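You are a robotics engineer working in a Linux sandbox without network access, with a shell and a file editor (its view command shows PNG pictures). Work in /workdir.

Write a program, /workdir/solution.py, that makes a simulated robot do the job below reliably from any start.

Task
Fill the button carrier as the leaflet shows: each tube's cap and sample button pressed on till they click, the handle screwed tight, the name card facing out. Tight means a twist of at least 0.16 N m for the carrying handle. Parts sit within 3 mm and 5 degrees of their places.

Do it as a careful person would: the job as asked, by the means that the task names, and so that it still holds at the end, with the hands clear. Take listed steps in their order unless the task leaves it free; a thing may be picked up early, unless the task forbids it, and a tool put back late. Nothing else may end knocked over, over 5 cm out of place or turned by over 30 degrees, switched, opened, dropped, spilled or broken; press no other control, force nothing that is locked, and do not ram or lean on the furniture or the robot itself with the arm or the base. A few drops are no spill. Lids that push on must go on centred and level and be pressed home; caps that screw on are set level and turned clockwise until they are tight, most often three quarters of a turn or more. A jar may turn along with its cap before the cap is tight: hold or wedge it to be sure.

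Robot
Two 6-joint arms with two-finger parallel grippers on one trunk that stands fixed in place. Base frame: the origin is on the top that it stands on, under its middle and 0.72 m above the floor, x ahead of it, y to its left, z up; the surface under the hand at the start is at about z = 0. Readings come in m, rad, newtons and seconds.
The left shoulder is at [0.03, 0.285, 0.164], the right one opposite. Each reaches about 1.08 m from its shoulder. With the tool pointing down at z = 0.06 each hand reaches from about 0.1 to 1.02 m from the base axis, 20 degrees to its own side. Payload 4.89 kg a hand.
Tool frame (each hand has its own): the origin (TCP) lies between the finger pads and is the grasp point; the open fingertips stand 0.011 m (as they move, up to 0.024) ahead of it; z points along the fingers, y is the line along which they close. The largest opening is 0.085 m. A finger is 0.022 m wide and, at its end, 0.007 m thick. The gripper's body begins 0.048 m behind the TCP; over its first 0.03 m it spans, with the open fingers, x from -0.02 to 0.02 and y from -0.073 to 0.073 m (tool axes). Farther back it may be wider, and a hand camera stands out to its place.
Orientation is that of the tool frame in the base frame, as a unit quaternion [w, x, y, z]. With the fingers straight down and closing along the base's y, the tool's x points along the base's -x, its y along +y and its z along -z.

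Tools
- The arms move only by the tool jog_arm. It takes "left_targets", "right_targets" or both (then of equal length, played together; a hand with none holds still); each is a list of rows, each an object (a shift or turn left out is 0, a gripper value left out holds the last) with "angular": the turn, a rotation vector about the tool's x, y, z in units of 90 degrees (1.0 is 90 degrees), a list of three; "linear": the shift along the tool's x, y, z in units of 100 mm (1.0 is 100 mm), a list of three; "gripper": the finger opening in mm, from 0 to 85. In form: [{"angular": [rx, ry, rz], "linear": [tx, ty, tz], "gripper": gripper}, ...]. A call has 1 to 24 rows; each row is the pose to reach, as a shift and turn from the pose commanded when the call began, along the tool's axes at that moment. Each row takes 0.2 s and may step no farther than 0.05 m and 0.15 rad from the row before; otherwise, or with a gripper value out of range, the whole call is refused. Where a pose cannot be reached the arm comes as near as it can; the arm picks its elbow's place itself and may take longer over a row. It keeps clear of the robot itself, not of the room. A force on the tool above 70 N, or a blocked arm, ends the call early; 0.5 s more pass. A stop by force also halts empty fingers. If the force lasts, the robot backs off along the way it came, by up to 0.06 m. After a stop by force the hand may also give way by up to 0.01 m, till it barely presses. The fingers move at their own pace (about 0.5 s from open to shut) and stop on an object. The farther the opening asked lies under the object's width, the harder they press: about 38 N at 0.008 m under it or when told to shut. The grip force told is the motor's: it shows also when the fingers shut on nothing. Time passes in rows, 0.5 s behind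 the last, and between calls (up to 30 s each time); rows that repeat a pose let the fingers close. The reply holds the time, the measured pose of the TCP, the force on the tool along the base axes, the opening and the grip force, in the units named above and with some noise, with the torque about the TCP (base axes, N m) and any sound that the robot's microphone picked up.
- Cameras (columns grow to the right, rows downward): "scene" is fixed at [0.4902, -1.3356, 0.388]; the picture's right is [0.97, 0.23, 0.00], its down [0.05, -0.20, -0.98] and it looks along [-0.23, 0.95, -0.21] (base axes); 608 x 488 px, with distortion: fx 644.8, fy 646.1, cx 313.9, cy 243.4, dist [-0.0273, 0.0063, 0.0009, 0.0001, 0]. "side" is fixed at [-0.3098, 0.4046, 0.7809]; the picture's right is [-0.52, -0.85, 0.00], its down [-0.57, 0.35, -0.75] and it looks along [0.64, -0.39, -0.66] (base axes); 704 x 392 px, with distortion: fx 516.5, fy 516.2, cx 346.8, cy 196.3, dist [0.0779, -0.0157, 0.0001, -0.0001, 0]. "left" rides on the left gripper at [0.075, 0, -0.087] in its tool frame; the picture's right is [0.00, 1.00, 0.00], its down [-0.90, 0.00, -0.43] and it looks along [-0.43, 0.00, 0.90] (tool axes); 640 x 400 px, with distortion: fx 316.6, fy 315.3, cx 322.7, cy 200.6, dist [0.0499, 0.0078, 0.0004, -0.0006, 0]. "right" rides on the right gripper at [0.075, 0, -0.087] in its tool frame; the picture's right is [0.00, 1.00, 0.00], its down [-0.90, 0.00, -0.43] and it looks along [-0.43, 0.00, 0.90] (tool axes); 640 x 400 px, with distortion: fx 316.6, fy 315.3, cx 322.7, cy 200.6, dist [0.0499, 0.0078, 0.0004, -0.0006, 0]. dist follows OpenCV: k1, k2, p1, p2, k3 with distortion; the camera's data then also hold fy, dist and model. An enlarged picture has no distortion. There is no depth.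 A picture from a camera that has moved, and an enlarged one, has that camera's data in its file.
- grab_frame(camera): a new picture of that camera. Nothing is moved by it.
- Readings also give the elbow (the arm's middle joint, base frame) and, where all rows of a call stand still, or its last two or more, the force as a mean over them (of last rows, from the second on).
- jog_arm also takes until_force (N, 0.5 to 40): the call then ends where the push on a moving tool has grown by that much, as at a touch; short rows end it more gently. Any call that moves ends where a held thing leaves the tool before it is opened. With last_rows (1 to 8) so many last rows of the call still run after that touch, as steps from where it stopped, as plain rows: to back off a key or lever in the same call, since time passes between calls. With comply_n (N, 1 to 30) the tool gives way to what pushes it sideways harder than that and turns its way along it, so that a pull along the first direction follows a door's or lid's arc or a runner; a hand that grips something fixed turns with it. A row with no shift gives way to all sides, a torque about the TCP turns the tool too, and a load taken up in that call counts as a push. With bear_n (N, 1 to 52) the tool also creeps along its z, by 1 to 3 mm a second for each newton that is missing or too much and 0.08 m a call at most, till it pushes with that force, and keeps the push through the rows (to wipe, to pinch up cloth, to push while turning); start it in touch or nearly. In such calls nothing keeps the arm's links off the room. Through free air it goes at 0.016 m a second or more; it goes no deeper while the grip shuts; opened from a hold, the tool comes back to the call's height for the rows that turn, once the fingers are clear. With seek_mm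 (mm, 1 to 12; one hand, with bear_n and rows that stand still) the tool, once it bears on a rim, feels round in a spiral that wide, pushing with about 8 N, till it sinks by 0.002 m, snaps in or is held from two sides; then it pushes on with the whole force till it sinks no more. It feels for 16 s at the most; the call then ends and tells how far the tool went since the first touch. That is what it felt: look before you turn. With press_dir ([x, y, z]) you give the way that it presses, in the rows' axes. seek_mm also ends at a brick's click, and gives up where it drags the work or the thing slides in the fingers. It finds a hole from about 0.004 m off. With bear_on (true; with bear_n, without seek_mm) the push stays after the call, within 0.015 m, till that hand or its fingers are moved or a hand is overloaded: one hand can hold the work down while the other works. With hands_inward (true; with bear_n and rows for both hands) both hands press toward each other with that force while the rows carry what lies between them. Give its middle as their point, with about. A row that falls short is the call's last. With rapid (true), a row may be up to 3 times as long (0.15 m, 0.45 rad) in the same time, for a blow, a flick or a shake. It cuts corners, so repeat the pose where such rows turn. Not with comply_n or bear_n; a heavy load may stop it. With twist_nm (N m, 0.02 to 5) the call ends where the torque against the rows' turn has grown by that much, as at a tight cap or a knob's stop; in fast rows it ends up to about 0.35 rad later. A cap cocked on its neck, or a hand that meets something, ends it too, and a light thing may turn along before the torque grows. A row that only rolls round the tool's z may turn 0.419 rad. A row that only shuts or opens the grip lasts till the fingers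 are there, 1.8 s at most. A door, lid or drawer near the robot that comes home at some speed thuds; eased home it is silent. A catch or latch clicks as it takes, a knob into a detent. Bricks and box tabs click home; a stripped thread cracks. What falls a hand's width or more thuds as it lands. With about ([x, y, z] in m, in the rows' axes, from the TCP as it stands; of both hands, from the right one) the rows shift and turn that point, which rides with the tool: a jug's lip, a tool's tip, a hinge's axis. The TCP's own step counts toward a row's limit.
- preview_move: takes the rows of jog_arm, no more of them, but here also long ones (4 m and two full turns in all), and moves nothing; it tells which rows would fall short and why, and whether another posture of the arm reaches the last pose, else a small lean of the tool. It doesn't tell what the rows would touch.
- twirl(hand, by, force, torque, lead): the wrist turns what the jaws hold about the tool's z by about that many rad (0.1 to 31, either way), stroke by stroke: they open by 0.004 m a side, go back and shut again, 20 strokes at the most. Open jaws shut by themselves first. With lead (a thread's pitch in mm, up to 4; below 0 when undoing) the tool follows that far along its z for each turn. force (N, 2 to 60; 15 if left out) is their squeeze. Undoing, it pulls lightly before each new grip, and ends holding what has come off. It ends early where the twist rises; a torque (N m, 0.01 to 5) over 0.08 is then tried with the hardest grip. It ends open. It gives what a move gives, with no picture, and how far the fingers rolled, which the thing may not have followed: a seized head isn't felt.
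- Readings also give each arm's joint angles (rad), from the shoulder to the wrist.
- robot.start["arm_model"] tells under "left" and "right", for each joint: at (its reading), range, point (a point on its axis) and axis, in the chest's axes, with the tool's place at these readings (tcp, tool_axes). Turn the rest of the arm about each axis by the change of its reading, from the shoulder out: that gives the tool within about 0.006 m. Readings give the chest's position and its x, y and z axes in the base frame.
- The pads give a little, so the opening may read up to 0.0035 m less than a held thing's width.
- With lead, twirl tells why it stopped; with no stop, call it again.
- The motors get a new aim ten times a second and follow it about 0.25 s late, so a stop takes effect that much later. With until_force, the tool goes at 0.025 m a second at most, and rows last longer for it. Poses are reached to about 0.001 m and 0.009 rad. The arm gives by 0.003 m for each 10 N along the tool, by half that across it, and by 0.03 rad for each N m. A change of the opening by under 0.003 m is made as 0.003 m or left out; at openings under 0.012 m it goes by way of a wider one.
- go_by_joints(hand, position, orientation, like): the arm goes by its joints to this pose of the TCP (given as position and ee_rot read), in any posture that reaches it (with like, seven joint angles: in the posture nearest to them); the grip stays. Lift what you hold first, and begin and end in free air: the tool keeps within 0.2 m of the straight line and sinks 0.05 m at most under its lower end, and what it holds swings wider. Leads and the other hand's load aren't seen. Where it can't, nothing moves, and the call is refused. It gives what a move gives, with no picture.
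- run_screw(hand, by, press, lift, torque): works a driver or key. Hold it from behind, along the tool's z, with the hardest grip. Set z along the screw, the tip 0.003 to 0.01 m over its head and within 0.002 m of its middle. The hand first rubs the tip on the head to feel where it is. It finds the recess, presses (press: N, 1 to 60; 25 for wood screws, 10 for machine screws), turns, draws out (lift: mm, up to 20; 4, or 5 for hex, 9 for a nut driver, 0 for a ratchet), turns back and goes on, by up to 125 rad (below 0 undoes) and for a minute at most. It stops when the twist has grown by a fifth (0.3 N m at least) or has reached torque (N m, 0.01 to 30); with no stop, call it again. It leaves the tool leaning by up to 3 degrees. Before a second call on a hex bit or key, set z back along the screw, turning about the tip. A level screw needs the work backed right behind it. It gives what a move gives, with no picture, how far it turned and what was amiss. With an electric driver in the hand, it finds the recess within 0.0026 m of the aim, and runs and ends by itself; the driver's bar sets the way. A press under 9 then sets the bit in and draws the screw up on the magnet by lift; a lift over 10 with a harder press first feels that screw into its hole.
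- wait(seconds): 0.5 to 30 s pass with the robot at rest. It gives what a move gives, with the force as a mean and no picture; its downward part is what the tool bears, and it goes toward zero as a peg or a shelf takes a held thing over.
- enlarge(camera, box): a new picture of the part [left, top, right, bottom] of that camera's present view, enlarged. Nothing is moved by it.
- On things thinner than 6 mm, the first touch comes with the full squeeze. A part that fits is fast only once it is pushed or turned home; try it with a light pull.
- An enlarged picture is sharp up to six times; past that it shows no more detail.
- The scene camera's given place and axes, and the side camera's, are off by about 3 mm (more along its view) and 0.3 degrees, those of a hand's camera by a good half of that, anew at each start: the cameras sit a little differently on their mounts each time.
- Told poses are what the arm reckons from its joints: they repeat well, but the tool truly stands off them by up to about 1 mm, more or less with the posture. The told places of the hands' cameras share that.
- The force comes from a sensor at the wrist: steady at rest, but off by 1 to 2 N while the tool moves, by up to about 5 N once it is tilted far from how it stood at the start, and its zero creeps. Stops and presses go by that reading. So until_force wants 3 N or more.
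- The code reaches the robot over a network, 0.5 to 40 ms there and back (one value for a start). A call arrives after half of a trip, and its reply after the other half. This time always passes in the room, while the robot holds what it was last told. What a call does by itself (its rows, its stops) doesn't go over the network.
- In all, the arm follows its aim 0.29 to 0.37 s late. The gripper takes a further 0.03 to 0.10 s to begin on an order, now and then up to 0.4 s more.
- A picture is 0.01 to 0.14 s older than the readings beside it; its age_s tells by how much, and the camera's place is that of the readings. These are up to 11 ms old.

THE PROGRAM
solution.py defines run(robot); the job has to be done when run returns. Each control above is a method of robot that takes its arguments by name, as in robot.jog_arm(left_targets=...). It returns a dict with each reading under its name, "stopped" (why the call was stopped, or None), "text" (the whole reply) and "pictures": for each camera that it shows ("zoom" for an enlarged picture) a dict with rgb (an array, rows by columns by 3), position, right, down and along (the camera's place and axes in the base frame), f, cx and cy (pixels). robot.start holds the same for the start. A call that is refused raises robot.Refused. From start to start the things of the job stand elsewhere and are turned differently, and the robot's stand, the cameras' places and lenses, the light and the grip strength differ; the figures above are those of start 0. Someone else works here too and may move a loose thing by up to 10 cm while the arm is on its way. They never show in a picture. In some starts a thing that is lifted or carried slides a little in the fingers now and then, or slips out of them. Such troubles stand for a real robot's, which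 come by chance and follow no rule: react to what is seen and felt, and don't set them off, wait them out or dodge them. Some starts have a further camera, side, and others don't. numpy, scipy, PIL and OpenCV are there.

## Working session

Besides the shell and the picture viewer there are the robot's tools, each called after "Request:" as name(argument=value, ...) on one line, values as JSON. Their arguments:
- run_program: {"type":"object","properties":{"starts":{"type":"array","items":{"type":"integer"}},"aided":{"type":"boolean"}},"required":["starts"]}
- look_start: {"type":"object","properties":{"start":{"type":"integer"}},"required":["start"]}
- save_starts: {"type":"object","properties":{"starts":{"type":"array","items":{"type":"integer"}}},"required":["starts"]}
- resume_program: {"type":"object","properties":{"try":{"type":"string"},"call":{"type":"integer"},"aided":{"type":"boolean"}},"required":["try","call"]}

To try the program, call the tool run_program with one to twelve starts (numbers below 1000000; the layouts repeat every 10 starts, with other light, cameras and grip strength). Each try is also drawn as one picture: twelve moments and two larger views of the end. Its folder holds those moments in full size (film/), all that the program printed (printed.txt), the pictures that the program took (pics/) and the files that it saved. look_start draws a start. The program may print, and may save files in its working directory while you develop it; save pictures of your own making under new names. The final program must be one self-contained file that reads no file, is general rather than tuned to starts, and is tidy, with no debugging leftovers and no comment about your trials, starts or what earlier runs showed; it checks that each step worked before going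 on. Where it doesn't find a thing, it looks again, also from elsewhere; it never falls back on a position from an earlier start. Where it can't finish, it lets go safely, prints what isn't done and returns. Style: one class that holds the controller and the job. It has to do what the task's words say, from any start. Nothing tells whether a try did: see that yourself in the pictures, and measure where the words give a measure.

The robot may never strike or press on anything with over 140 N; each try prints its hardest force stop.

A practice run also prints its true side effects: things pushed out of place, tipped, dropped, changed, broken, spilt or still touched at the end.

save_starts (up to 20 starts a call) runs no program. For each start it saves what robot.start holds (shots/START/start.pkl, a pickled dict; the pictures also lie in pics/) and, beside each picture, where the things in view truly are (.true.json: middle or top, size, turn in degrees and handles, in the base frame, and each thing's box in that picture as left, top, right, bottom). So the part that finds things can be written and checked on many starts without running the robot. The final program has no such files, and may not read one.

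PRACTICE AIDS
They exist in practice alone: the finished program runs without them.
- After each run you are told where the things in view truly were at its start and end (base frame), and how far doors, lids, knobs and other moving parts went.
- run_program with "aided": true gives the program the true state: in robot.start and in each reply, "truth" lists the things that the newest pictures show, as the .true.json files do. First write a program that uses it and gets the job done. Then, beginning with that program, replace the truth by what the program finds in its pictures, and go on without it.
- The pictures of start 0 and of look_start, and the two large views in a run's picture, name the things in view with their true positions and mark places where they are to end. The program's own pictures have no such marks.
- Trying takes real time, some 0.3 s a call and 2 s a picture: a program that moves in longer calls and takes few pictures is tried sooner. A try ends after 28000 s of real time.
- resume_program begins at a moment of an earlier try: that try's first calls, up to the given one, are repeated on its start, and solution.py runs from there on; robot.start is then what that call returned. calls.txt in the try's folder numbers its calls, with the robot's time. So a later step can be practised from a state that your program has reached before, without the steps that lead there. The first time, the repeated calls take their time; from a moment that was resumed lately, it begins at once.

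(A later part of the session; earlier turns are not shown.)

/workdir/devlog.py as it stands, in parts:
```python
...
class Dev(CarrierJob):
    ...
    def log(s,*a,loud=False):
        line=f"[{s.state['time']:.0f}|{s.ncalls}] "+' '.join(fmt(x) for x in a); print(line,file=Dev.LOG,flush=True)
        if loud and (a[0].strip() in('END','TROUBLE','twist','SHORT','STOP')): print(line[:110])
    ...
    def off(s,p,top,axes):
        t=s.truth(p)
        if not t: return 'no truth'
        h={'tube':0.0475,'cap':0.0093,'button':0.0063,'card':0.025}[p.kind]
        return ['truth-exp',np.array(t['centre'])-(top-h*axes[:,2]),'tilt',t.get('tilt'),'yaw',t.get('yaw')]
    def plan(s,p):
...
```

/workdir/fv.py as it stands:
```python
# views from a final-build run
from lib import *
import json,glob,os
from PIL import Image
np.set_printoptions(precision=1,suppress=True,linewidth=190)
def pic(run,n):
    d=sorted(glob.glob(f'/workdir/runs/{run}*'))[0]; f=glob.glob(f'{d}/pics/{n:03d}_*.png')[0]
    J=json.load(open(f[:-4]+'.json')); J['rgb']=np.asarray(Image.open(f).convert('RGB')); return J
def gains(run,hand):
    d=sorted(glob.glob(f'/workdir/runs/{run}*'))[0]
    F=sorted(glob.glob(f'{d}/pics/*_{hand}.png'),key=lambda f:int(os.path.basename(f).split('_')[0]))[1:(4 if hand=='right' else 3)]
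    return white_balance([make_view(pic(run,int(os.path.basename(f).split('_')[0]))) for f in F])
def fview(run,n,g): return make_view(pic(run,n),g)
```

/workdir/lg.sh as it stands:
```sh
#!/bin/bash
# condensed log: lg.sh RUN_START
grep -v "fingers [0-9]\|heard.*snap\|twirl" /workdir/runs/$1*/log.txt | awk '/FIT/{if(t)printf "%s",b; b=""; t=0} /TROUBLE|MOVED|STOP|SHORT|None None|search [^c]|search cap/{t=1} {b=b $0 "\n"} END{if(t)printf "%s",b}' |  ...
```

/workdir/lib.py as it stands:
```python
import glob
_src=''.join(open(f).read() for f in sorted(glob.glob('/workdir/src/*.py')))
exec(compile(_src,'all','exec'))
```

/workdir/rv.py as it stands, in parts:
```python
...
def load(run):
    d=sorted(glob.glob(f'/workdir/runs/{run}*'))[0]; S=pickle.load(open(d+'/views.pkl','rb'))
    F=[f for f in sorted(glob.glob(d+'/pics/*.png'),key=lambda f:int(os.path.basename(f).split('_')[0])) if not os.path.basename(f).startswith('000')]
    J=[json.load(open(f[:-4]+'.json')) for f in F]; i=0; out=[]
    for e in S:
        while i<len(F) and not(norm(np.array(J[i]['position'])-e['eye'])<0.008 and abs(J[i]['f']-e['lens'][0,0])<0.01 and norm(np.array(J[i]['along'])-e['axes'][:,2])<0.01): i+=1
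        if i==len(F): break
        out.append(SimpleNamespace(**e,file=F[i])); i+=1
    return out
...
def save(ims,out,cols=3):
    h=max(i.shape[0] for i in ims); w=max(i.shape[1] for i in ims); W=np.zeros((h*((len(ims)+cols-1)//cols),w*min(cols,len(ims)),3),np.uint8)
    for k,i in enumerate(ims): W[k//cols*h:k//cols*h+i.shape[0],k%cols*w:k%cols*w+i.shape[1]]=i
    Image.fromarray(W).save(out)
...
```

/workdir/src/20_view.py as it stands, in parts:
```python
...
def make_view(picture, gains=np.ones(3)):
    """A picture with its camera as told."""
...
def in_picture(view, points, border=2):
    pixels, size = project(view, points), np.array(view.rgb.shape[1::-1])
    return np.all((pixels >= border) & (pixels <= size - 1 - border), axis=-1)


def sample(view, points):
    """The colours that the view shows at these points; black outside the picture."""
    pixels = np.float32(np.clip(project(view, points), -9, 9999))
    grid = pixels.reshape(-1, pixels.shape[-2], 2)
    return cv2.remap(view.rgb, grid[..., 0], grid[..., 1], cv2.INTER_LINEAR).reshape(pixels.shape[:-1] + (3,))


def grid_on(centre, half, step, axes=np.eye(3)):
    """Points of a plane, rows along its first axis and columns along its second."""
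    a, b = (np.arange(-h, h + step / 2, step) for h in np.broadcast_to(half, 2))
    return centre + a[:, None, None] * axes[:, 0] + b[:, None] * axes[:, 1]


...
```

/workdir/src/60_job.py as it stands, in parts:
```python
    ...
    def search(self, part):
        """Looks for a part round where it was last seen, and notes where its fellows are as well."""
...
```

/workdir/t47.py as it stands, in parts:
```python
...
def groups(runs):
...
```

View /workdir/v/a.png

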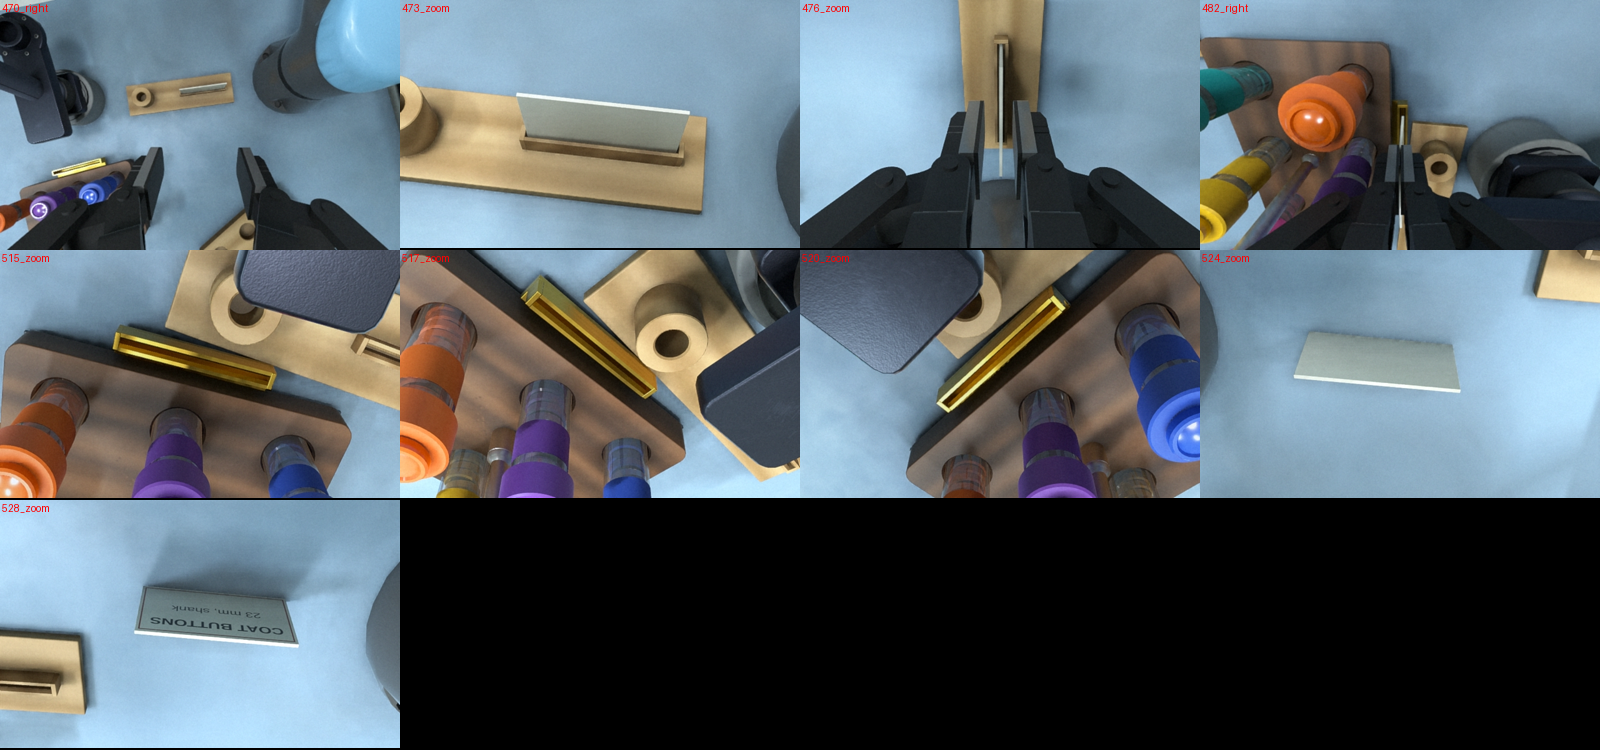

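```bash
cd /workdir; for f in runs/*/log.txt; do awk -v f=$f '/FIT card/{p=1} p&&/  hold |TROUBLE|STOP/{print f, $0}' $f; done | sed 's/runs\///; s/\/log.txt//; s/truth-exp//' | awk '{print $1, $0}' | python3 -c "
import sys,re
n=0
for l in sys.stdin:
    m=re.search(r'\[ \((\S+) (\S+) (\S+)\) tilt (\S+)',l)
    if m:
        n+=1
        if max(abs(float(x)) for x in m.groups()[:3])>2.5 or float(m[4])>1: print(l[:170].strip())
    elif 'no truth' not in l: print(l[:170].strip())
print(n)"; cat x_card.py; sed -n 1,140p src/10_geom.py
```

```text
022_start34 022_start34 [844|408]   TROUBLE the card can't be made out
022_start34 022_start34 [874|423]   hold 0.002 25.3 moved (0.0 0.0 0.0) dr 0.07776 [0.6167 3.027] [ (0.3 -1.0 -0.6) tilt 6 yaw -90]
026_start40 026_start40 [920|402]     STOP jog_arm stopped in row 13 (right hand): the held thing left the tool; the commanded pose is now the measured one
026_start40 026_start40 [920|402] TROUBLE the card is not in the fingers [right (147.7 255.7 68.5) 0]
026_start44 026_start44 [848|379] TROUBLE the card can't be made out [left (157.9 75.4 215.5) 0.0315]
026_start47 026_start47 [877|428]   hold 0.0019 31.7 moved (0.0 0.0 0.0) dr 0.09298 [0.5 2.817] [ (-0.6 1.9 -3.3) tilt 5 yaw -90]
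026_start47 026_start47 [909|454] TROUBLE the card doesn't go in [right (128.5 25.0 99.3) 0.0019]
030_start30 030_start30 [1504|614]   TROUBLE no hand has room for the card
030_start30 030_start30 [1509|618]   TROUBLE no hand has room for the card
030_start30 030_start30 [1515|622]   TROUBLE no hand has room for the card
030_start30 030_start30 [1520|626]   TROUBLE no hand has room for the card
030_start30 030_start30 [1526|630]   TROUBLE no hand has room for the card
030_start30 030_start30 [1531|634]   TROUBLE no hand has room for the card
030_start30 030_start30 [1537|638]   TROUBLE no hand has room for the card
032_start53 032_start53 [1166|500]   TROUBLE the card can't be made out
032_start54 032_start54 [976|422]   TROUBLE the card can't be made out
032_start54 032_start54 [982|426]   TROUBLE the card can't be made out
032_start54 032_start54 [989|430]   TROUBLE the card can't be made out
032_start54 032_start54 [996|434]   TROUBLE the card can't be made out
032_start54 032_start54 [1003|438]   TROUBLE the card can't be made out
032_start55 032_start55 [1121|475]   TROUBLE the card can't be made out
032_start55 032_start55 [1280|541]   hold 0.0019 26.8 moved (0.0 0.0 0.0) 2.145 [ (-0.2 -1.1 4.4) tilt 7 yaw -91]
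032_start56 032_start56 [1599|613]     STOP jog_arm stopped in row 7 (right hand): the held thing left the tool; the commanded pose is now the measured one
032_start56 032_start56 [1602|615]   TROUBLE the card is not in the fingers
034_start53 034_start53 [1106|456]     STOP jog_arm stopped in row 7 (right hand): the held thing left the tool; the commanded pose is now the measured one
034_start53 034_start53 [1109|458]   TROUBLE the card is not in the fingers
034_start53 034_start53 [1217|504]   TROUBLE the card can't be made out
034_start53 034_start53 [1258|523]   TROUBLE the card can't be made out
034_start53 034_start53 [1300|542]   TROUBLE the card can't be made out
034_start53 034_start53 [1341|561]   TROUBLE the card can't be made out
036_start54 036_start54 [1030|430]   TROUBLE no hand has room for the card
036_start54 036_start54 [1044|435]   TROUBLE no hand has room for the card
036_start54 036_start54 [1052|439]   TROUBLE no hand has room for the card
036_start54 036_start54 [1060|443]   TROUBLE no hand has room for the card
036_start54 036_start54 [1068|447]   TROUBLE no hand has room for the card
042_start60 042_start60 [2096|866]   hold 0.0019 26.7 moved (0.0 0.0 0.0) 1.948 [ (0.3 1.5 -6.0) tilt 0 yaw -90]
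042_start60 042_start60 [2128|884]   TROUBLE the card doesn't stand right in its holder
042_start60 042_start60 [2159|900]   hold 0.0019 26.6 moved (0.0 0.0 0.0) 1.948 [ (0.9 -4.0 -5.4) tilt 2 yaw -90]
042_start60 042_start60 [2185|919]   TROUBLE the card doesn't go in
044_start77 044_start77 [1170|486]   hold 0.0021 36.3 moved (0.0 0.0 0.0) 2.51 True 0 [ (-0.2 0.5 -1.3) tilt 3 yaw -90]
46

def tr(s,hand,tag):
    s.snap(hand); t=s.fresh.get('name card'); a,b=s.held_pose(hand) if s.held[hand] else (s.seat(s.parts['card',None]),np.eye(3))
    print(tag,t and (np.round((np.array(t['centre'])-(a-0.025*b[:,2]))*1e3,1),t['tilt'],t['yaw'],t['foot_top_z']))
_slide=Dev.slide
def slide(s,hand,goal,goal_axes=None,step=0.025,**o):
    a=s.pose(hand)[0]; r=_slide(s,hand,goal,goal_axes,step,**o)
    if step==0.0015: print('  drawn',np.round((s.pose(hand)[0]-a)*1e3,1),s.force(hand),bool(s.state['stopped']))
    if step==0.003: print('  level',s.force(hand))
    return r
Dev.slide=slide
_lower=Dev.lower
def lower(s,h,*a):
    r=_lower(s,h,*a); print('  over %.1f'%(r*1e3),s.force(h),bool(s.state['stopped'])); return r
Dev.lower=lower
def put(s,part):
    plan=s.pick(part); hand=plan.hand
    top,axes=s.carry(hand); q=s.pose(hand)
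    for e in ((0,0,0),(0,4,0),(0,-4,0),(3,2,0),(-3,-2,0),(0,0,1.5),(1,0,-1.5)):
        s.carry=lambda h:(top+1e-3*np.array([e[0],e[1],0]),turn(Z,np.radians(e[2]))@axes)
        print(e); ok=s.tuck_card(hand); tr(s,hand,f'  {ok}')
        s.slide(hand,at(s.pose(hand)[0],q[0][2]),step=0.012)
    s.carry=lambda h:(top,axes); s.tuck_card(hand)
    a,b=s.held_pose(hand); L=turn(Y,-np.radians(4)); f=a-0.05*Z+0.001*Z
    s.slide(hand,*tool_for(s.held[hand],f+L@(0.05*Z),L@b),step=0.003); s.release(hand); tr(s,hand,'released')
    raise SystemExit
Dev.put=put

# ---------------------------------------------------------------- geometry

X, Y, Z = np.eye(3)
DOWN = np.diag([-1.0, 1.0, -1.0])


def turn(axis, angle):
    return Rotation.from_rotvec(np.multiply(axis, angle)).as_matrix()


def unit(v):
    return v / np.maximum(norm(v, axis=-1, keepdims=True), 1e-12)


def wrap(angle):
    return (angle + np.pi) % (2 * np.pi) - np.pi


def at(p, z):
    """The point over p at the height z."""
    return np.array([p[0], p[1], z])


def pointing_down(yaw, tilt=0.0):
    """Tool axes: fingers down, then tilted about the line they close along."""
    return turn(Z, yaw) @ DOWN @ turn(Y, tilt)


def solid(centre, half=(0, 0, 0), radius=0.0, rounding=0.0, axes=np.eye(3)):
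    """A box that is widened sideways by radius and all round by rounding."""
    return np.r_[centre, half, radius, rounding, np.ravel(axes)]


def upright(p, radius, top, foot=0.0):
    return solid(at(p, (top + foot) / 2), (0, 0, (top - foot) / 2), radius)


def capsule(a, b, radius):
    a, b = np.asarray(a, float), np.asarray(b, float)
    z = unit(b - a)
    x = unit(np.cross(z, [0.31, 0.53, 0.79]))
    return solid((a + b) / 2, (0, 0, norm(b - a) / 2), 0, radius, np.c_[x, np.cross(z, x), z])


def distance_to(points, solids):
    """Distance of each point to the nearest of the solids."""
    best = np.full(points.shape[:-1], 9.0)
    for s in solids:
        d = np.abs((points - s[:3]) @ s[8:].reshape(3, 3)) - s[3:6]
        side = np.hypot(np.maximum(d[..., 0], 0), np.maximum(d[..., 1], 0)) - s[6]
        best = np.minimum(best, np.hypot(np.maximum(side, 0), np.maximum(d[..., 2], 0)) - s[7])
    return best


# ---------------------------------------------------------------- the arms

SHOULDER_Z, UPPER_ARM, FOREARM, WRIST_OUT, WRIST_ON, TOOL_LENGTH = 0.164, 0.425, 0.392, 0.134, 0.1, 0.242
FOOT = np.array([0.06, -0.42, 0.0])
MIRROR = {"right": np.array([1.0, 1.0, 1.0]), "left": np.array([1.0, -1.0, 1.0])}
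JOINT_LOW = np.array([-2.9, -1.55, 0.3, -1.05, 0.3, -2.98])
JOINT_HIGH = np.array([2.9, 1.85, 2.8, 4.6, 2.84, 2.98])
CAMERA_AT = np.array([0.075, 0.0, -0.087])
SIGHT = np.array([-0.259, 0.0, 0.966])
HANDS = ("left", "right")
OTHER = {"left": "right", "right": "left"}
LEVER = np.array([0.7, 0.7, 0.5, 0.3, 0.25, 0.1])
PARKED = np.array([[swing, -0.35, 1.45, 1.1, np.pi / 2, 0] for swing in (0.3, 0, -0.3, -0.6, -1.1, -1.7, -2.3, 0.7)]
                  + [[swing, -0.05, 0.55, 0.5, np.pi / 2, 0] for swing in (1.3, 1.6, 1.9, 2.2)])
POST = [upright((0, 0), 0.052, 0.085), solid((-0.025, 0, 0.097), (0.096, 0.03, 0.012)), capsule((-0.008, 0, 0.11), (-0.19, 0, 0.86), 0.024),
        capsule((-0.132, 0, 0.62), (-0.19, 0, 0.86), 0.055), solid((-0.13, 0, 0.87), (0.07, 0.06, 0.04), rounding=0.03)]
FEET = [capsule(FOOT * m + 0.052 * Z, FOOT * m + 0.058 * Z, 0.104) for m in MIRROR.values()]


def arm_axes(q0):
    zero = np.zeros_like(q0)
    return np.stack([np.cos(q0), np.sin(q0), zero], -1), np.stack([-np.sin(q0), np.cos(q0), zero], -1)


def forward(hand, q):
    """TCP, tool axes and the links (end, end, radius) for rows of joint angles."""
    q = np.atleast_2d(q)
    ahead, out = arm_axes(q[:, 0])
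    c = q.T[:, :, None]
    shoulder = FOOT + SHOULDER_Z * Z + 0 * ahead
    elbow = shoulder + UPPER_ARM * (np.cos(c[1]) * Z + np.sin(c[1]) * ahead)
    wrist1 = elbow + FOREARM * (np.cos(c[1] + c[2]) * Z + np.sin(c[1] + c[2]) * ahead)
    pitch = c[1] + c[2] - c[3]
    link = np.cos(pitch) * ahead - np.sin(pitch) * Z
    wrist2 = wrist1 + WRIST_OUT * out
    wrist3 = wrist2 + WRIST_ON * link
    z = np.cos(c[4]) * out - np.sin(c[4]) * (np.cos(pitch) * Z + np.sin(pitch) * ahead)
    x = -np.cos(c[5]) * link - np.sin(c[5]) * np.cross(z, link)
    m = MIRROR[hand]
    links = [(shoulder - 0.15 * Z, shoulder + 0.01 * Z, 0.062),
             (shoulder + 0.04 * out, shoulder + 0.158 * out, 0.06),
             (shoulder + 0.138 * out, elbow + 0.138 * out, 0.052),
             (elbow + 0.027 * out, elbow + 0.15 * out, 0.06),
             (elbow + 0.007 * out, wrist1 + 0.007 * out, 0.042),
             (wrist1 - 0.015 * out, wrist2, 0.043),
             (wrist2 - 0.015 * link, wrist3, 0.043),
             (wrist3 - 0.02 * z, wrist3 + 0.11 * z, 0.043)]
    axes = np.stack([x * m, np.cross(z * m, x * m), z * m], -1)
    return (wrist3 + TOOL_LENGTH * z) * m, axes, [(a * m, b * m, r) for a, b, r in links]


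def inverse(hand, tcp, axes):
    """Joint angles (elbow up) for rows of poses; NaN where there are none."""
    m = MIRROR[hand]
    axes = np.reshape(axes, (-1, 3, 3))
    x, z = axes[:, :, 0] * m, axes[:, :, 2] * m
    wrist3 = np.atleast_2d(tcp) * m - TOOL_LENGTH * z - FOOT - SHOULDER_Z * Z
    x, z = x + 0 * wrist3, z + 0 * wrist3
    reach = np.hypot(wrist3[:, 0], wrist3[:, 1])
    q0 = wrap(np.arctan2(wrist3[:, 1], wrist3[:, 0]) - np.arcsin(np.minimum(WRIST_OUT / reach, 1)))
    ahead, out = arm_axes(q0)
    q4 = np.arccos(np.clip((z * out).sum(1), -1, 1))
    pitch = np.arctan2(-(z * ahead).sum(1), -z[:, 2])
    link = np.cos(pitch)[:, None] * ahead - np.sin(pitch)[:, None] * Z
    wrist1 = wrist3 - WRIST_ON * link
    far, high = (wrist1 * ahead).sum(1), wrist1[:, 2]
    bend = (far ** 2 + high ** 2 - UPPER_ARM ** 2 - FOREARM ** 2) / (2 * UPPER_ARM * FOREARM)
    q2 = np.arccos(np.clip(bend, -1, 1))
    q1 = np.arctan2(far, high) - np.arctan2(FOREARM * np.sin(q2), UPPER_ARM + FOREARM * np.cos(q2))
    q5 = np.arctan2(-(x * np.cross(z, link)).sum(1), -(x * link).sum(1))
    q = np.c_[q0, q1, q2, q1 + q2 - pitch, q4, q5]
    q[~joints_allowed(q) | (reach < WRIST_OUT + 0.03)] = np.nan
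    return q


def joints_allowed(q):
    return np.all((q > JOINT_LOW) & (q < JOINT_HIGH), axis=-1)


def tip_of(width):
    """How far the fingertips stand ahead of the TCP at this opening."""
    return np.sqrt(0.057 ** 2 - (width / 2 - 0.006) ** 2) - 0.0327


def gripper_balls(width):
```

```bash
cd /workdir; for r in 035 036 037 038 039 040 041; do d=$(ls -d runs/${r}_*); echo "== $d $(wc -l < $d/printed.txt)"; head -c 1500 $d/printed.txt | cut -c1-170 | head -14; done; ./lg.sh 044_start77 | grep -A8 -B3 "button is not" | head -30
```

```text
== runs/035_start53 55
(0, 0, 0)
  over -0.1 [ 0.9 -0.5  0.3] False
  drawn [ 0.  -8.8  0.3] [-0.1  0.6  0.4] True
  level [-0.1 -1.  -0.3]
  over -0.0 [ 0.5 -0.6  1.3] True
  True (array([-0.1,  0.5,  0. ]), 0, -90.0, [0.009, 0.059])
(0, 4, 0)
  over 0.1 [ 0.2 -1.1  0.4] False
  drawn [  0.2 -13.5  -0.2] [-0.1 -0.2  0.1] True
  level [-0.3 -1.1  0.2]
  over -0.0 [-0.1 -0.8  1.1] True
  True (array([0.2, 0.4, 0. ]), 0, -90.0, [0.009, 0.059])
(0, -4, 0)
  over -0.1 [-0.2 -0.5  0.4] False
== runs/036_start54 8
Trying again: no hand has room for the card
Trying again: no hand has room for the card
Trying again: no hand has room for the card
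Trying again: no hand has room for the card
Trying again: no hand has room for the card
Left out: the card can't be fitted
Not done: card
[1078|449] END [card]
== runs/037_start4 1
[43|12]     SHORT right (2.2 6.5 75.5) (1.58 0.38 1.11 1.57 1.49 -0.78) (-0.13 0.07 1.68 1.75 1.57 -0.13)
== runs/038_start54 0
== runs/039_start54 5
right [-0.155  0.209  1.482  1.691  1.571 -0.157]
left [-0.597 -0.353  1.449  1.103  1.576  0.005]
220
["right hand would fall short: row 22, 23, 24 (row 22: the arm would meet the robot's body; short by 0.007 m and 0.0 rad; no clear posture reaches the last pose from here
[149|37] END [pink tube purple tube blue tube teal tube yellow tube orange tube pink cap purple cap blue cap t
== runs/040_start54 1
[1056|453] END []
== runs/041_start31 3
Left out: enough
Not done: orange button, handle, card
[1745|722] END [orange button handle card]
[604|294] plan left True cost 1.148 tilt 0 (0.0 0.0 14.5) 1.8
[629|300] spot (-0.0 2.9 0.0) [0.7037 2.383] [(-0.9 -1.5 0.3) tilt 0]
[648|306] STOP jog_arm stopped in row 19 (left hand): the held thing left the tool; the commanded pose is now the measured one
[651|308] TROUBLE the yellow button is not in the fingers
[651|308] search yellow button (347.2 24.8 51.1) True
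[677|318] located (269.6 14.5 71.8) [0.1634 3]
[746|347] FIT teal button
[746|347] plan left True cost 0.6261 tilt 0 (0.0 0.0 14.5) 0.5
[750|349] MOVED yellow sample button (132.0 112.0 -9.0) (124.0 116.0 -9.0) 0
[750|349] spot (-1.0 2.8 0.0) [0.5926 2.476] [(-0.0 -1.3 0.3) tilt 0]
[765|356] MOVED yellow sample button (124.0 116.0 -9.0) (90.0 131.0 -12.0) 0
[765|356] seat (252.8 -41.6 117.2) (1.0 -0.1 0.0) [0.9216 5.529]
```

```bash
cd /workdir; for d in runs/02[789]_* runs/03[01]_* runs/02[34]_* runs/01[5-9]_* runs/02[01]_*; do echo "== $d $(wc -l < $d/printed.txt) $(tail -n 30 $d/solution.py | grep -m1 -i 'drop\|# ----' | cut -c1-100)"; done; for d in runs/027_* runs/028_*; do echo $d; cut -c1-140 $d/printed.txt | head -24; done; ls exp*.py; tail -n 45 $(ls -d runs/028_* | head -1)/solution.py
```

```text
== runs/027_start0 8             j.log('DROP',tilt,h,t0 and (np.array(t0['centre']),t0['tilt']),'->',loud=True); j.log(ou
== runs/027_start1 14             j.log('DROP',tilt,h,t0 and (np.array(t0['centre']),t0['tilt']),'->',loud=True); j.log(ou
== runs/027_start2 8             j.log('DROP',tilt,h,t0 and (np.array(t0['centre']),t0['tilt']),'->',loud=True); j.log(ou
== runs/028_start30 4             j.log('DROP',surf,tilt,h,speed,t0 and (np.array(t0['centre']),t0['tilt']),'->',out,loud=
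== runs/028_start31 5             j.log('DROP',surf,tilt,h,speed,t0 and (np.array(t0['centre']),t0['tilt']),'->',out,loud=
== runs/028_start34 6             j.log('DROP',surf,tilt,h,speed,t0 and (np.array(t0['centre']),t0['tilt']),'->',out,loud=
== runs/029_start30 322 # ---- practice drops: the fingers are opened on purpose part way along a carry
== runs/029_start31 212 # ---- practice drops: the fingers are opened on purpose part way along a carry
== runs/030_start30 94 # ---- practice drops: the fingers are opened on purpose part way along a carry
== runs/030_start31 104 # ---- practice drops: the fingers are opened on purpose part way along a carry
== runs/031_start31 206 
== runs/023_start31 11 
== runs/024_start31 9 
== runs/015_start20 32 
== runs/016_start30 11 
== runs/017_start30 10 
== runs/018_start30 7 
== runs/019_start30 2 
== runs/020_start30 2 
== runs/021_start30 16 
runs/027_start0
[55|33] DROP 0 2 [(369.0 -39.0 9.0) 0] ->
[55|33] [[(369.0 -39.0 7.0) 0] [(369.0 -39.0 7.0) 0] [(369.0 -39.0 7.0) 0] [(369.0 -39.0 7.0) 0]]
[100|55] DROP 0 10 [(420.0 -40.0 16.0) 1] ->
[100|55] [[(420.0 -40.0 7.0) 0] [(420.0 -40.0 7.0) 0] [(420.0 -40.0 7.0) 0] [(420.0 -40.0 7.0) 0]]
[127|73] DROP 0 25 [(370.0 21.0 32.0) 0] ->
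[127|73] [[(370.0 21.0 7.0) 0] [(370.0 21.0 7.0) 0] [(370.0 21.0 7.0) 0] [(370.0 21.0 7.0) 0]]
[154|91] DROP 15 25 [(418.0 21.0 32.0) 15] ->
[154|91] [[(385.0 45.0 7.0) 180] [(385.0 45.0 7.0) 180] [(385.0 45.0 7.0) 180] [(385.0 45.0 7.0) 180]]
runs/027_start1
[40|21]     heard thud
[40|21]     STOP jog_arm stopped in row 17 (right hand): the held thing left the tool; the commanded pose is now the measured one
[43|22]     heard thud, thud
[52|31] DROP 60 25 [(1.36 0.47 -0.75) 17] ->
[52|31] [[(1.36 0.47 -0.83) 17] [(1.36 0.47 -0.92) 17] [(1.36 0.47 -1.14) 17] [(1.36 0.47 -1.29) 17]]
[78|41] no room 80 25
[82|44]     MOVED yellow sample button (293.0 -406.0 18.0) (289.0 -431.0 12.0) 180
[94|52]     heard thud
[102|59] DROP 45 100 [(368.0 24.0 108.0) 45] ->
[102|59] [[(297.0 91.0 7.0) 180] [(297.0 91.0 7.0) 180] [(297.0 91.0 7.0) 180] [(297.0 91.0 7.0) 180]]
[120|68]     heard thud
[120|68]     STOP jog_arm stopped in row 4 (left hand): the held thing left the tool; the commanded pose is now the measured one
[131|78] DROP 80 100 [(277.0 -74.0 36.0) 32] ->
[131|78] [[(277.0 -74.0 36.0) 32] [(277.0 -74.0 36.0) 32] [(277.0 -74.0 36.0) 32] [(277.0 -74.0 36.0) 32]]
runs/027_start2
[49|30] DROP 30 8 [(369.0 -38.0 16.0) 30] ->
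[49|30] [[(368.0 -36.0 -12.0) 0] [(365.0 -33.0 -9.0) 0] [(359.0 -26.0 -11.0) 0] [(355.0 -22.0 -9.0) 0]]
[78|49] DROP 45 8 [(423.0 -44.0 17.0) 45] ->
[78|49] [[(421.0 -44.0 -9.0) 0] [(418.0 -47.0 -10.0) 0] [(411.0 -53.0 -11.0) 0] [(407.0 -56.0 -11.0) 0]]
[105|68] DROP 30 25 [(369.0 23.0 33.0) 30] ->
[105|68] [[(368.0 26.0 -11.0) 0] [(365.0 27.0 -11.0) 0] [(356.0 28.0 -12.0) 0] [(350.0 28.0 -11.0) 0]]
[130|86] DROP 45 25 [(422.0 24.0 34.0) 45] ->
[130|86] [None None None None]
runs/028_start30
[53|31] DROP t 12 0.5 0 [(360.0 -38.0 8.0) 12] -> [[(360.0 -42.0 -10.0) 0] [(354.0 -44.0 -12.0) 0] [(350.0 -47.0 -10.0) 0]]
[94|51] DROP t 30 0.5 0 [(406.0 -39.0 8.0) 30] -> [[(408.0 -39.0 6.0) 32] [(408.0 -39.0 6.0) 32] [(408.0 -39.0 6.0) 32]]
[121|68] DROP t 0 4 0.05 [(359.0 30.0 11.0) 0] -> [[(354.0 30.0 -9.0) 0] [(348.0 29.0 -11.0) 0] [(343.0 28.0 -9.0) 0]]
[147|85] DROP t 0 4 0.11 [(410.0 29.0 12.0) 0] -> [[(381.0 36.0 -9.0) 0] [(375.0 36.0 -11.0) 0] [(369.0 34.0 -9.0) 0]]
runs/028_start31
[49|29] DROP c 30 8 0 [(211.0 -91.0 44.0) 30] -> [[(217.0 -87.0 36.0) 32] [(217.0 -87.0 36.0) 32] [(217.0 -87.0 36.0) 32]]
[84|48] DROP c 45 20 0 [(210.0 -50.0 57.0) 45] -> [[(200.0 -54.0 36.0) 32] [(200.0 -54.0 36.0) 32] [(200.0 -54.0 36.0) 32]]
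[108|64] DROP c 60 4 0 [(210.0 11.0 43.0) 60] -> [[(206.0 27.0 36.0) 32] [(206.0 27.0 36.0) 32] [(206.0 27.0 36.0) 32]]
[126|75]     heard thud
[131|80] DROP c 0 90 0 [(210.0 46.0 126.0) 0] -> [[(218.0 107.0 -7.0) 0] [(213.0 108.0 -8.0) 4] [(209.0 108.0 -6.0) 0]]
runs/028_start34
[20|11]    card (-25.5 258.0 58.0) 23.01
[55|30] DROP t 0 60 0 [(360.0 -40.0 67.0) 0] -> [[(364.0 -35.0 -9.0) 0] [(358.0 -35.0 -12.0) 0] [(352.0 -35.0 -9.0) 0]]
[81|42]     heard thud
[86|47] DROP t 0 110 0 [(410.0 -40.0 117.0) 0] -> [[(410.0 -37.0 -11.0) 0] [(406.0 -33.0 -9.0) 0] [(402.0 -30.0 -12.0) 0]]
[115|64] DROP t 60 25 0 [(355.0 28.0 33.0) 60] -> [[(329.0 -56.0 12.0) 90] [(339.0 -57.0 12.0) 90] [(339.0 -57.0 12.0) 90]]
[144|82] DROP t 0 15 0.05 [(410.0 30.0 21.0) 0] -> [[(401.0 35.0 7.0) 0] [(401.0 35.0 7.0) 0] [(401.0 35.0 7.0) 0]]
exp1.py
exp2.py
exp3.py
exp_collect.py
def run(robot):
    j=Dev(robot)
    if RESUME:
        vars(j).update(pickle.load(open(glob.glob(f'/workdir/runs/{RESUME[0]}*/**/ck_{RESUME[1]}_*.pkl',recursive=True)[0],'rb')))
    try: j.do(); j.log('END',[p.name for p in j.parts.values() if not p.done],loud=True); extra(j)
    finally: pickle.dump(j.saved,open('views.pkl','wb'))
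def extra(j):
    p=j.parts['card',None]; j.call('enlarge',camera='scene',box=[200,150,440,340]); j.log('card',j.truth(p),j.carrier and j.seat(p) if False else '')
RESUME=None
STOP_AFTER=None
def run(robot):
    j=Dev(robot)
    try:
        j.survey()
        key=int(round(robot.start['left_position'][0]*1e4)); n=0
        x=j.parts['tube','pink'].top[0]; n={281:0,266:1}.get(int(round(x*1e3)),None)
        n=0 if abs(x-0.281)<0.004 else 1 if abs(x-0.266)<0.004 else 2
        SETS=[[('t',12,0.5,0),('t',30,0.5,0),('t',0,4,0.05),('t',0,4,0.11)],
              [('c',30,8,0),('c',45,20,0),('c',60,4,0),('c',0,90,0)],
              [('t',0,60,0),('t',0,110,0),('t',60,25,0),('t',0,15,0.05)]]
        for k,(c,(surf,tilt,h,speed)) in enumerate(zip(('blue','yellow','pink','teal'),SETS[n])):
            p=j.parts['button',c]; j.now=p.name
            j.low_way=lambda *a: None
            hand=j.pick(p)
            if surf=='t': spot=np.array([0.36,-0.04,0.013+h/1000])+[0.05*(k%2),0.07*(k//2),0]
            else: spot=at(j.carrier,0.043+h/1000)+turn(Z,j.carrier[2])@[0,(-0.07,-0.03,0.03,0.07)[k],0]
            if tilt>=30: spot[2]-=0.0012
            g=j.held[hand]
            poses=[(spot,ax@turn(g.axes[:,1],s*np.radians(tilt))) for ax in YAWS for s in (1,-1)]
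            q,cost=j.options(hand,g,poses,(0*Z,0.03*Z),0.04,['carrier'],-0.006)
            b=np.nan_to_num(cost+np.abs(q[-1]-j.joints(hand))@LEVER,nan=np.inf,posinf=np.inf).argmin()
            if cost[b]==np.inf: j.log('no room',tilt,h,loud=True); j.set_fingers(hand,0.04); j.held[hand]=None; continue
            j.make_way(hand,q[-1:,b]); ok=j.go(hand,q[-1,b]); j.slide(hand,*tool_for(g,*poses[b]),step=0.006,until_force=4)
            j.snap(hand); t0=j.truth(p)
            if speed:
                d=np.array([0.1*speed*0.2*10,0,0])*10*0.1
                rows=[{'linear':[10*speed*0.2*(i+1),0,0],'gripper':16 if i<1 else 60} for i in range(6)]
                j.call('jog_arm',**{hand+'_targets':rows})
            j.set_fingers(hand,0.05); j.held[hand]=None; out=[]
            for w in (0,2):
                if w: j.call('wait',seconds=w)
                j.snap(hand); t=j.truth(p); out.append(t and (np.array(t['centre']),t['tilt']))
            j.slide(hand,j.pose(hand)[0]+0.12*Z); j.snap(hand); t=j.truth(p); out.append(t and (np.array(t['centre']),t['tilt']))
            j.log('DROP',surf,tilt,h,speed,t0 and (np.array(t0['centre']),t0['tilt']),'->',out,loud=True)
    finally: pickle.dump(j.saved,open('views.pkl','wb'))
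```

```bash
cd /workdir; python3 - <<'E'
import glob,re,collections
ev=collections.defaultdict(list); n=collections.Counter()
for f in sorted(glob.glob('runs/*/log.txt')):
    if f[5:8] not in('022','025','026','032','044','046'): continue
    cur=None; first=False
    for l in open(f):
        if ' FIT ' in l: cur=l.split()[-1]; n[cur]+=1
        if '  plan ' in l: first=True
        if 'is not in the fingers' in l: ev[cur].append('DROP'); first=False
        m=re.search(r'  hold .*truth-exp \((\S+) (\S+) (\S+)\) tilt (\S+)',l)
        if m and first:
            first=False; v=[float(x) for x in m.groups()]
            if max(map(abs,v[:3]))>2.7 or v[3]>2: ev[cur].append(f'z{v[2]:.0f}/xy{(v[0]**2+v[1]**2)**.5:.0f}/t{v[3]:.0f}')
for k in n: print(k,n[k],ev[k])
E
sed -n 140,175p src/10_geom.py; for r in 026_start40 032_start56 034_start53; do grep -A6 "the card is not in" runs/$r/log.txt | cut -c1-150; done
```

```text
tube 241 ['z-3/xy1/t0', 'DROP', 'DROP', 'DROP', 'DROP', 'z-12/xy1/t0', 'DROP', 'z-3/xy1/t1', 'DROP', 'z-4/xy0/t0']
cap 211 ['DROP', 'z12/xy5/t157', 'z5/xy1/t0', 'DROP', 'DROP', 'DROP', 'DROP']
button 198 ['DROP', 'DROP', 'DROP', 'DROP', 'DROP', 'DROP', 'DROP', 'z1/xy1/t32', 'DROP', 'z-0/xy1/t4', 'z0/xy0/t3', 'DROP', 'DROP']
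handle 33 ['DROP']
card 33 ['z-1/xy1/t6', 'DROP', 'z-3/xy2/t5', 'z4/xy1/t7', 'DROP', 'z-1/xy1/t3']
def gripper_balls(width):
    """The gripper as balls (x, y, z, radius) in the tool frame."""
    tip, half = tip_of(width), width / 2
    knuckle = np.array([half + 0.022, tip - 0.054])
    crank = np.array([0.056 + 0.12 * width, -0.064 - 0.3 * width])
    balls = [(0, 0, -0.066, 0.022), (0, 0, -0.118, 0.04), (0.083, 0, -0.1, 0.023),
             (0.056, 0, -0.115, 0.014), (-0.042, 0, -0.094, 0.02), (-0.042, 0, -0.112, 0.02)]
    for s in (-1, 1):
        balls += [(0, s * 0.021, -0.084, 0.023), (0, s * (half + 0.012), tip - 0.054, 0.013)]
        for x in (-0.006, 0.006):
            balls += [(1.5 * x, s * (half + 0.003), tip - 0.002, 0.002)]
            balls += [(x, s * (half + r), tip - d, r) for d, r in ((0.005, 0.005), (0.015, 0.0055), (0.026, 0.006), (0.037, 0.007))]
            balls += [(x, s * y, z, 0.008) for y, z in np.linspace(knuckle, crank, 5)]
    return np.array(balls)


def link_balls(links, spacing=0.04):
    """Links as balls: centres (rows, balls, 3) and radii."""
    centres, radii = [], []
    for a, b, r in links:
        t = np.linspace(0, 1, int(norm(b[0] - a[0]) / spacing) + 2)
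        centres.append(a[:, None] + (b - a)[:, None] * t[:, None])
        radii += [r] * len(t)
    return np.concatenate(centres, 1), np.array(radii)


def link_distance(points, link):
    a, b, r = link
    along = (b - a)[:, None]
    t = np.clip(((points - a[:, None]) * along).sum(-1) / (along ** 2).sum(-1), 0, 1)
    return norm(points - a[:, None] - t[..., None] * along, axis=-1) - r


def arm_solids(hand, q):
    tcp, axes, links = forward(hand, q)
    tcp, axes = tcp[0], axes[0]
[920|402] TROUBLE the card is not in the fingers [right (147.7 255.7 68.5) 0]
[920|402]   width 0 32.5
[920|403]   truth [(162.0 258.0 1.0) 90]
[924|405]     fingers 85 85.3 0
[931|408]   truth [(162.0 258.0 1.0) 90]
[967|421] END []
[967|422] card {'name': 'name card', 'centre': [0.162, 0.258, 0.001], 'size': [0.084, 0.002, 0.05], 'yaw': -98.0, 'tilt': 90, 'foot_top_z': [0.0, 0.00
[1602|615]   TROUBLE the card is not in the fingers
[1602|615]   search card (117.3 -18.8 99.3) True
[1684|648]     SHORT left (-67.1 -32.5 120.0) (2.01 -0.03 1.43 0.96 1.86 -0.32) (1.28 0.50 1.31 1.62 1.39 -2.40)
[1684|648] [left hand out of reach, approached as far as the arm can: row 17 (row 17: the arm would meet the robot's body; short by 0.023 m and 0.052 
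[1686|649]     SHORT left (-103.6 -53.6 262.5) (2.01 -0.03 1.43 0.96 1.86 -0.32) (1.28 0.50 1.31 1.62 1.39 -2.40)
[1686|649] [left hand out of reach, approached as far as the arm can: row 1 (row 1: the arm would meet the robot's body; short by 0.01 m and 0.017 rad
[1689|650]     SHORT left (-103.6 -53.6 262.5) (2.01 -0.03 1.43 0.96 1.86 -0.32) (1.28 0.50 1.31 1.62 1.39 -2.40)
[1109|458]   TROUBLE the card is not in the fingers
[1109|458]   search card (167.9 354.3 107.5) True
[1179|487]   card (-5.2 2.5 0.0) -1 0 0.6296 [truth-exp (5.3 -4.0 6.0) tilt 9 yaw -97]
[1179|487]   found (162.7 357.0 58.0) tilt 0 [truth-exp (5.3 -4.0 6.0) tilt 9 yaw -97]
[1179|487]   search card (162.7 357.0 58.0) False
[1181|489]   found (167.2 357.0 58.0) tilt 0 [truth-exp (0.8 -4.0 6.0) tilt 9 yaw -97]
[1181|489]   plan right True cost 2.196 tilt -6 (-0.0 -31.1 11.0) 0.9
```

```bash
cd /workdir; ls shots | head -30 | tr '\n' ' '; cat > t82.py <<'E'
from fv import *
from rv import save
# top-down mosaics of the table from the survey pictures
ims=[]
for s in (80,81,84,87,88,83):
    run=f'045_start{s}'; d=sorted(glob.glob(f'runs/{run}*'))[0]
    F=sorted([f for f in glob.glob(d+'/pics/*.png') if 'zoom' not in f],key=lambda f:int(os.path.basename(f).split('_')[0]))
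    G=grid_on(np.array([0.25,0,0]),(0.55,0.8),0.004); S=[]
    for f in F[:10]:
        J=json.load(open(f[:-4]+'.json')); J['rgb']=np.asarray(Image.open(f).convert('RGB')); v=make_view(J)
        if 'scene' in f: continue
        c=sample(v,G); ok=in_picture(v,G)&(((G-v.eye)@v.axes[:,2])>0.05)&(c.max(-1)>0.25); S.append(np.where(ok[...,None],c,np.nan))
    M=np.nan_to_num(np.nanmedian(S,0)); im=np.ascontiguousarray(np.uint8(255*M[::-1,::-1]))
    for x in np.arange(-0.2,0.8,0.2): cv2.line(im,(0,int((0.8-x)/0.004)),(12,int((0.8-x)/0.004)),(255,0,0)); cv2.putText(im,f'{x:.1f}',(14,int((0.8-x)/0.004)+4),0,0.35,(255,0,0))
    for y in np.arange(-0.6,0.8,0.2): cv2.line(im,(int((0.8-y)/0.004),0),(int((0.8-y)/0.004),12),(255,0,0))
    ims.append(im)
save(ims,'v/a.png',3)
E
python3 t82.py 2>/dev/null
```

```text
0 1 10 11 12 13 14 15 17 18 19 2 3 4 5 6 7 8 9 
```

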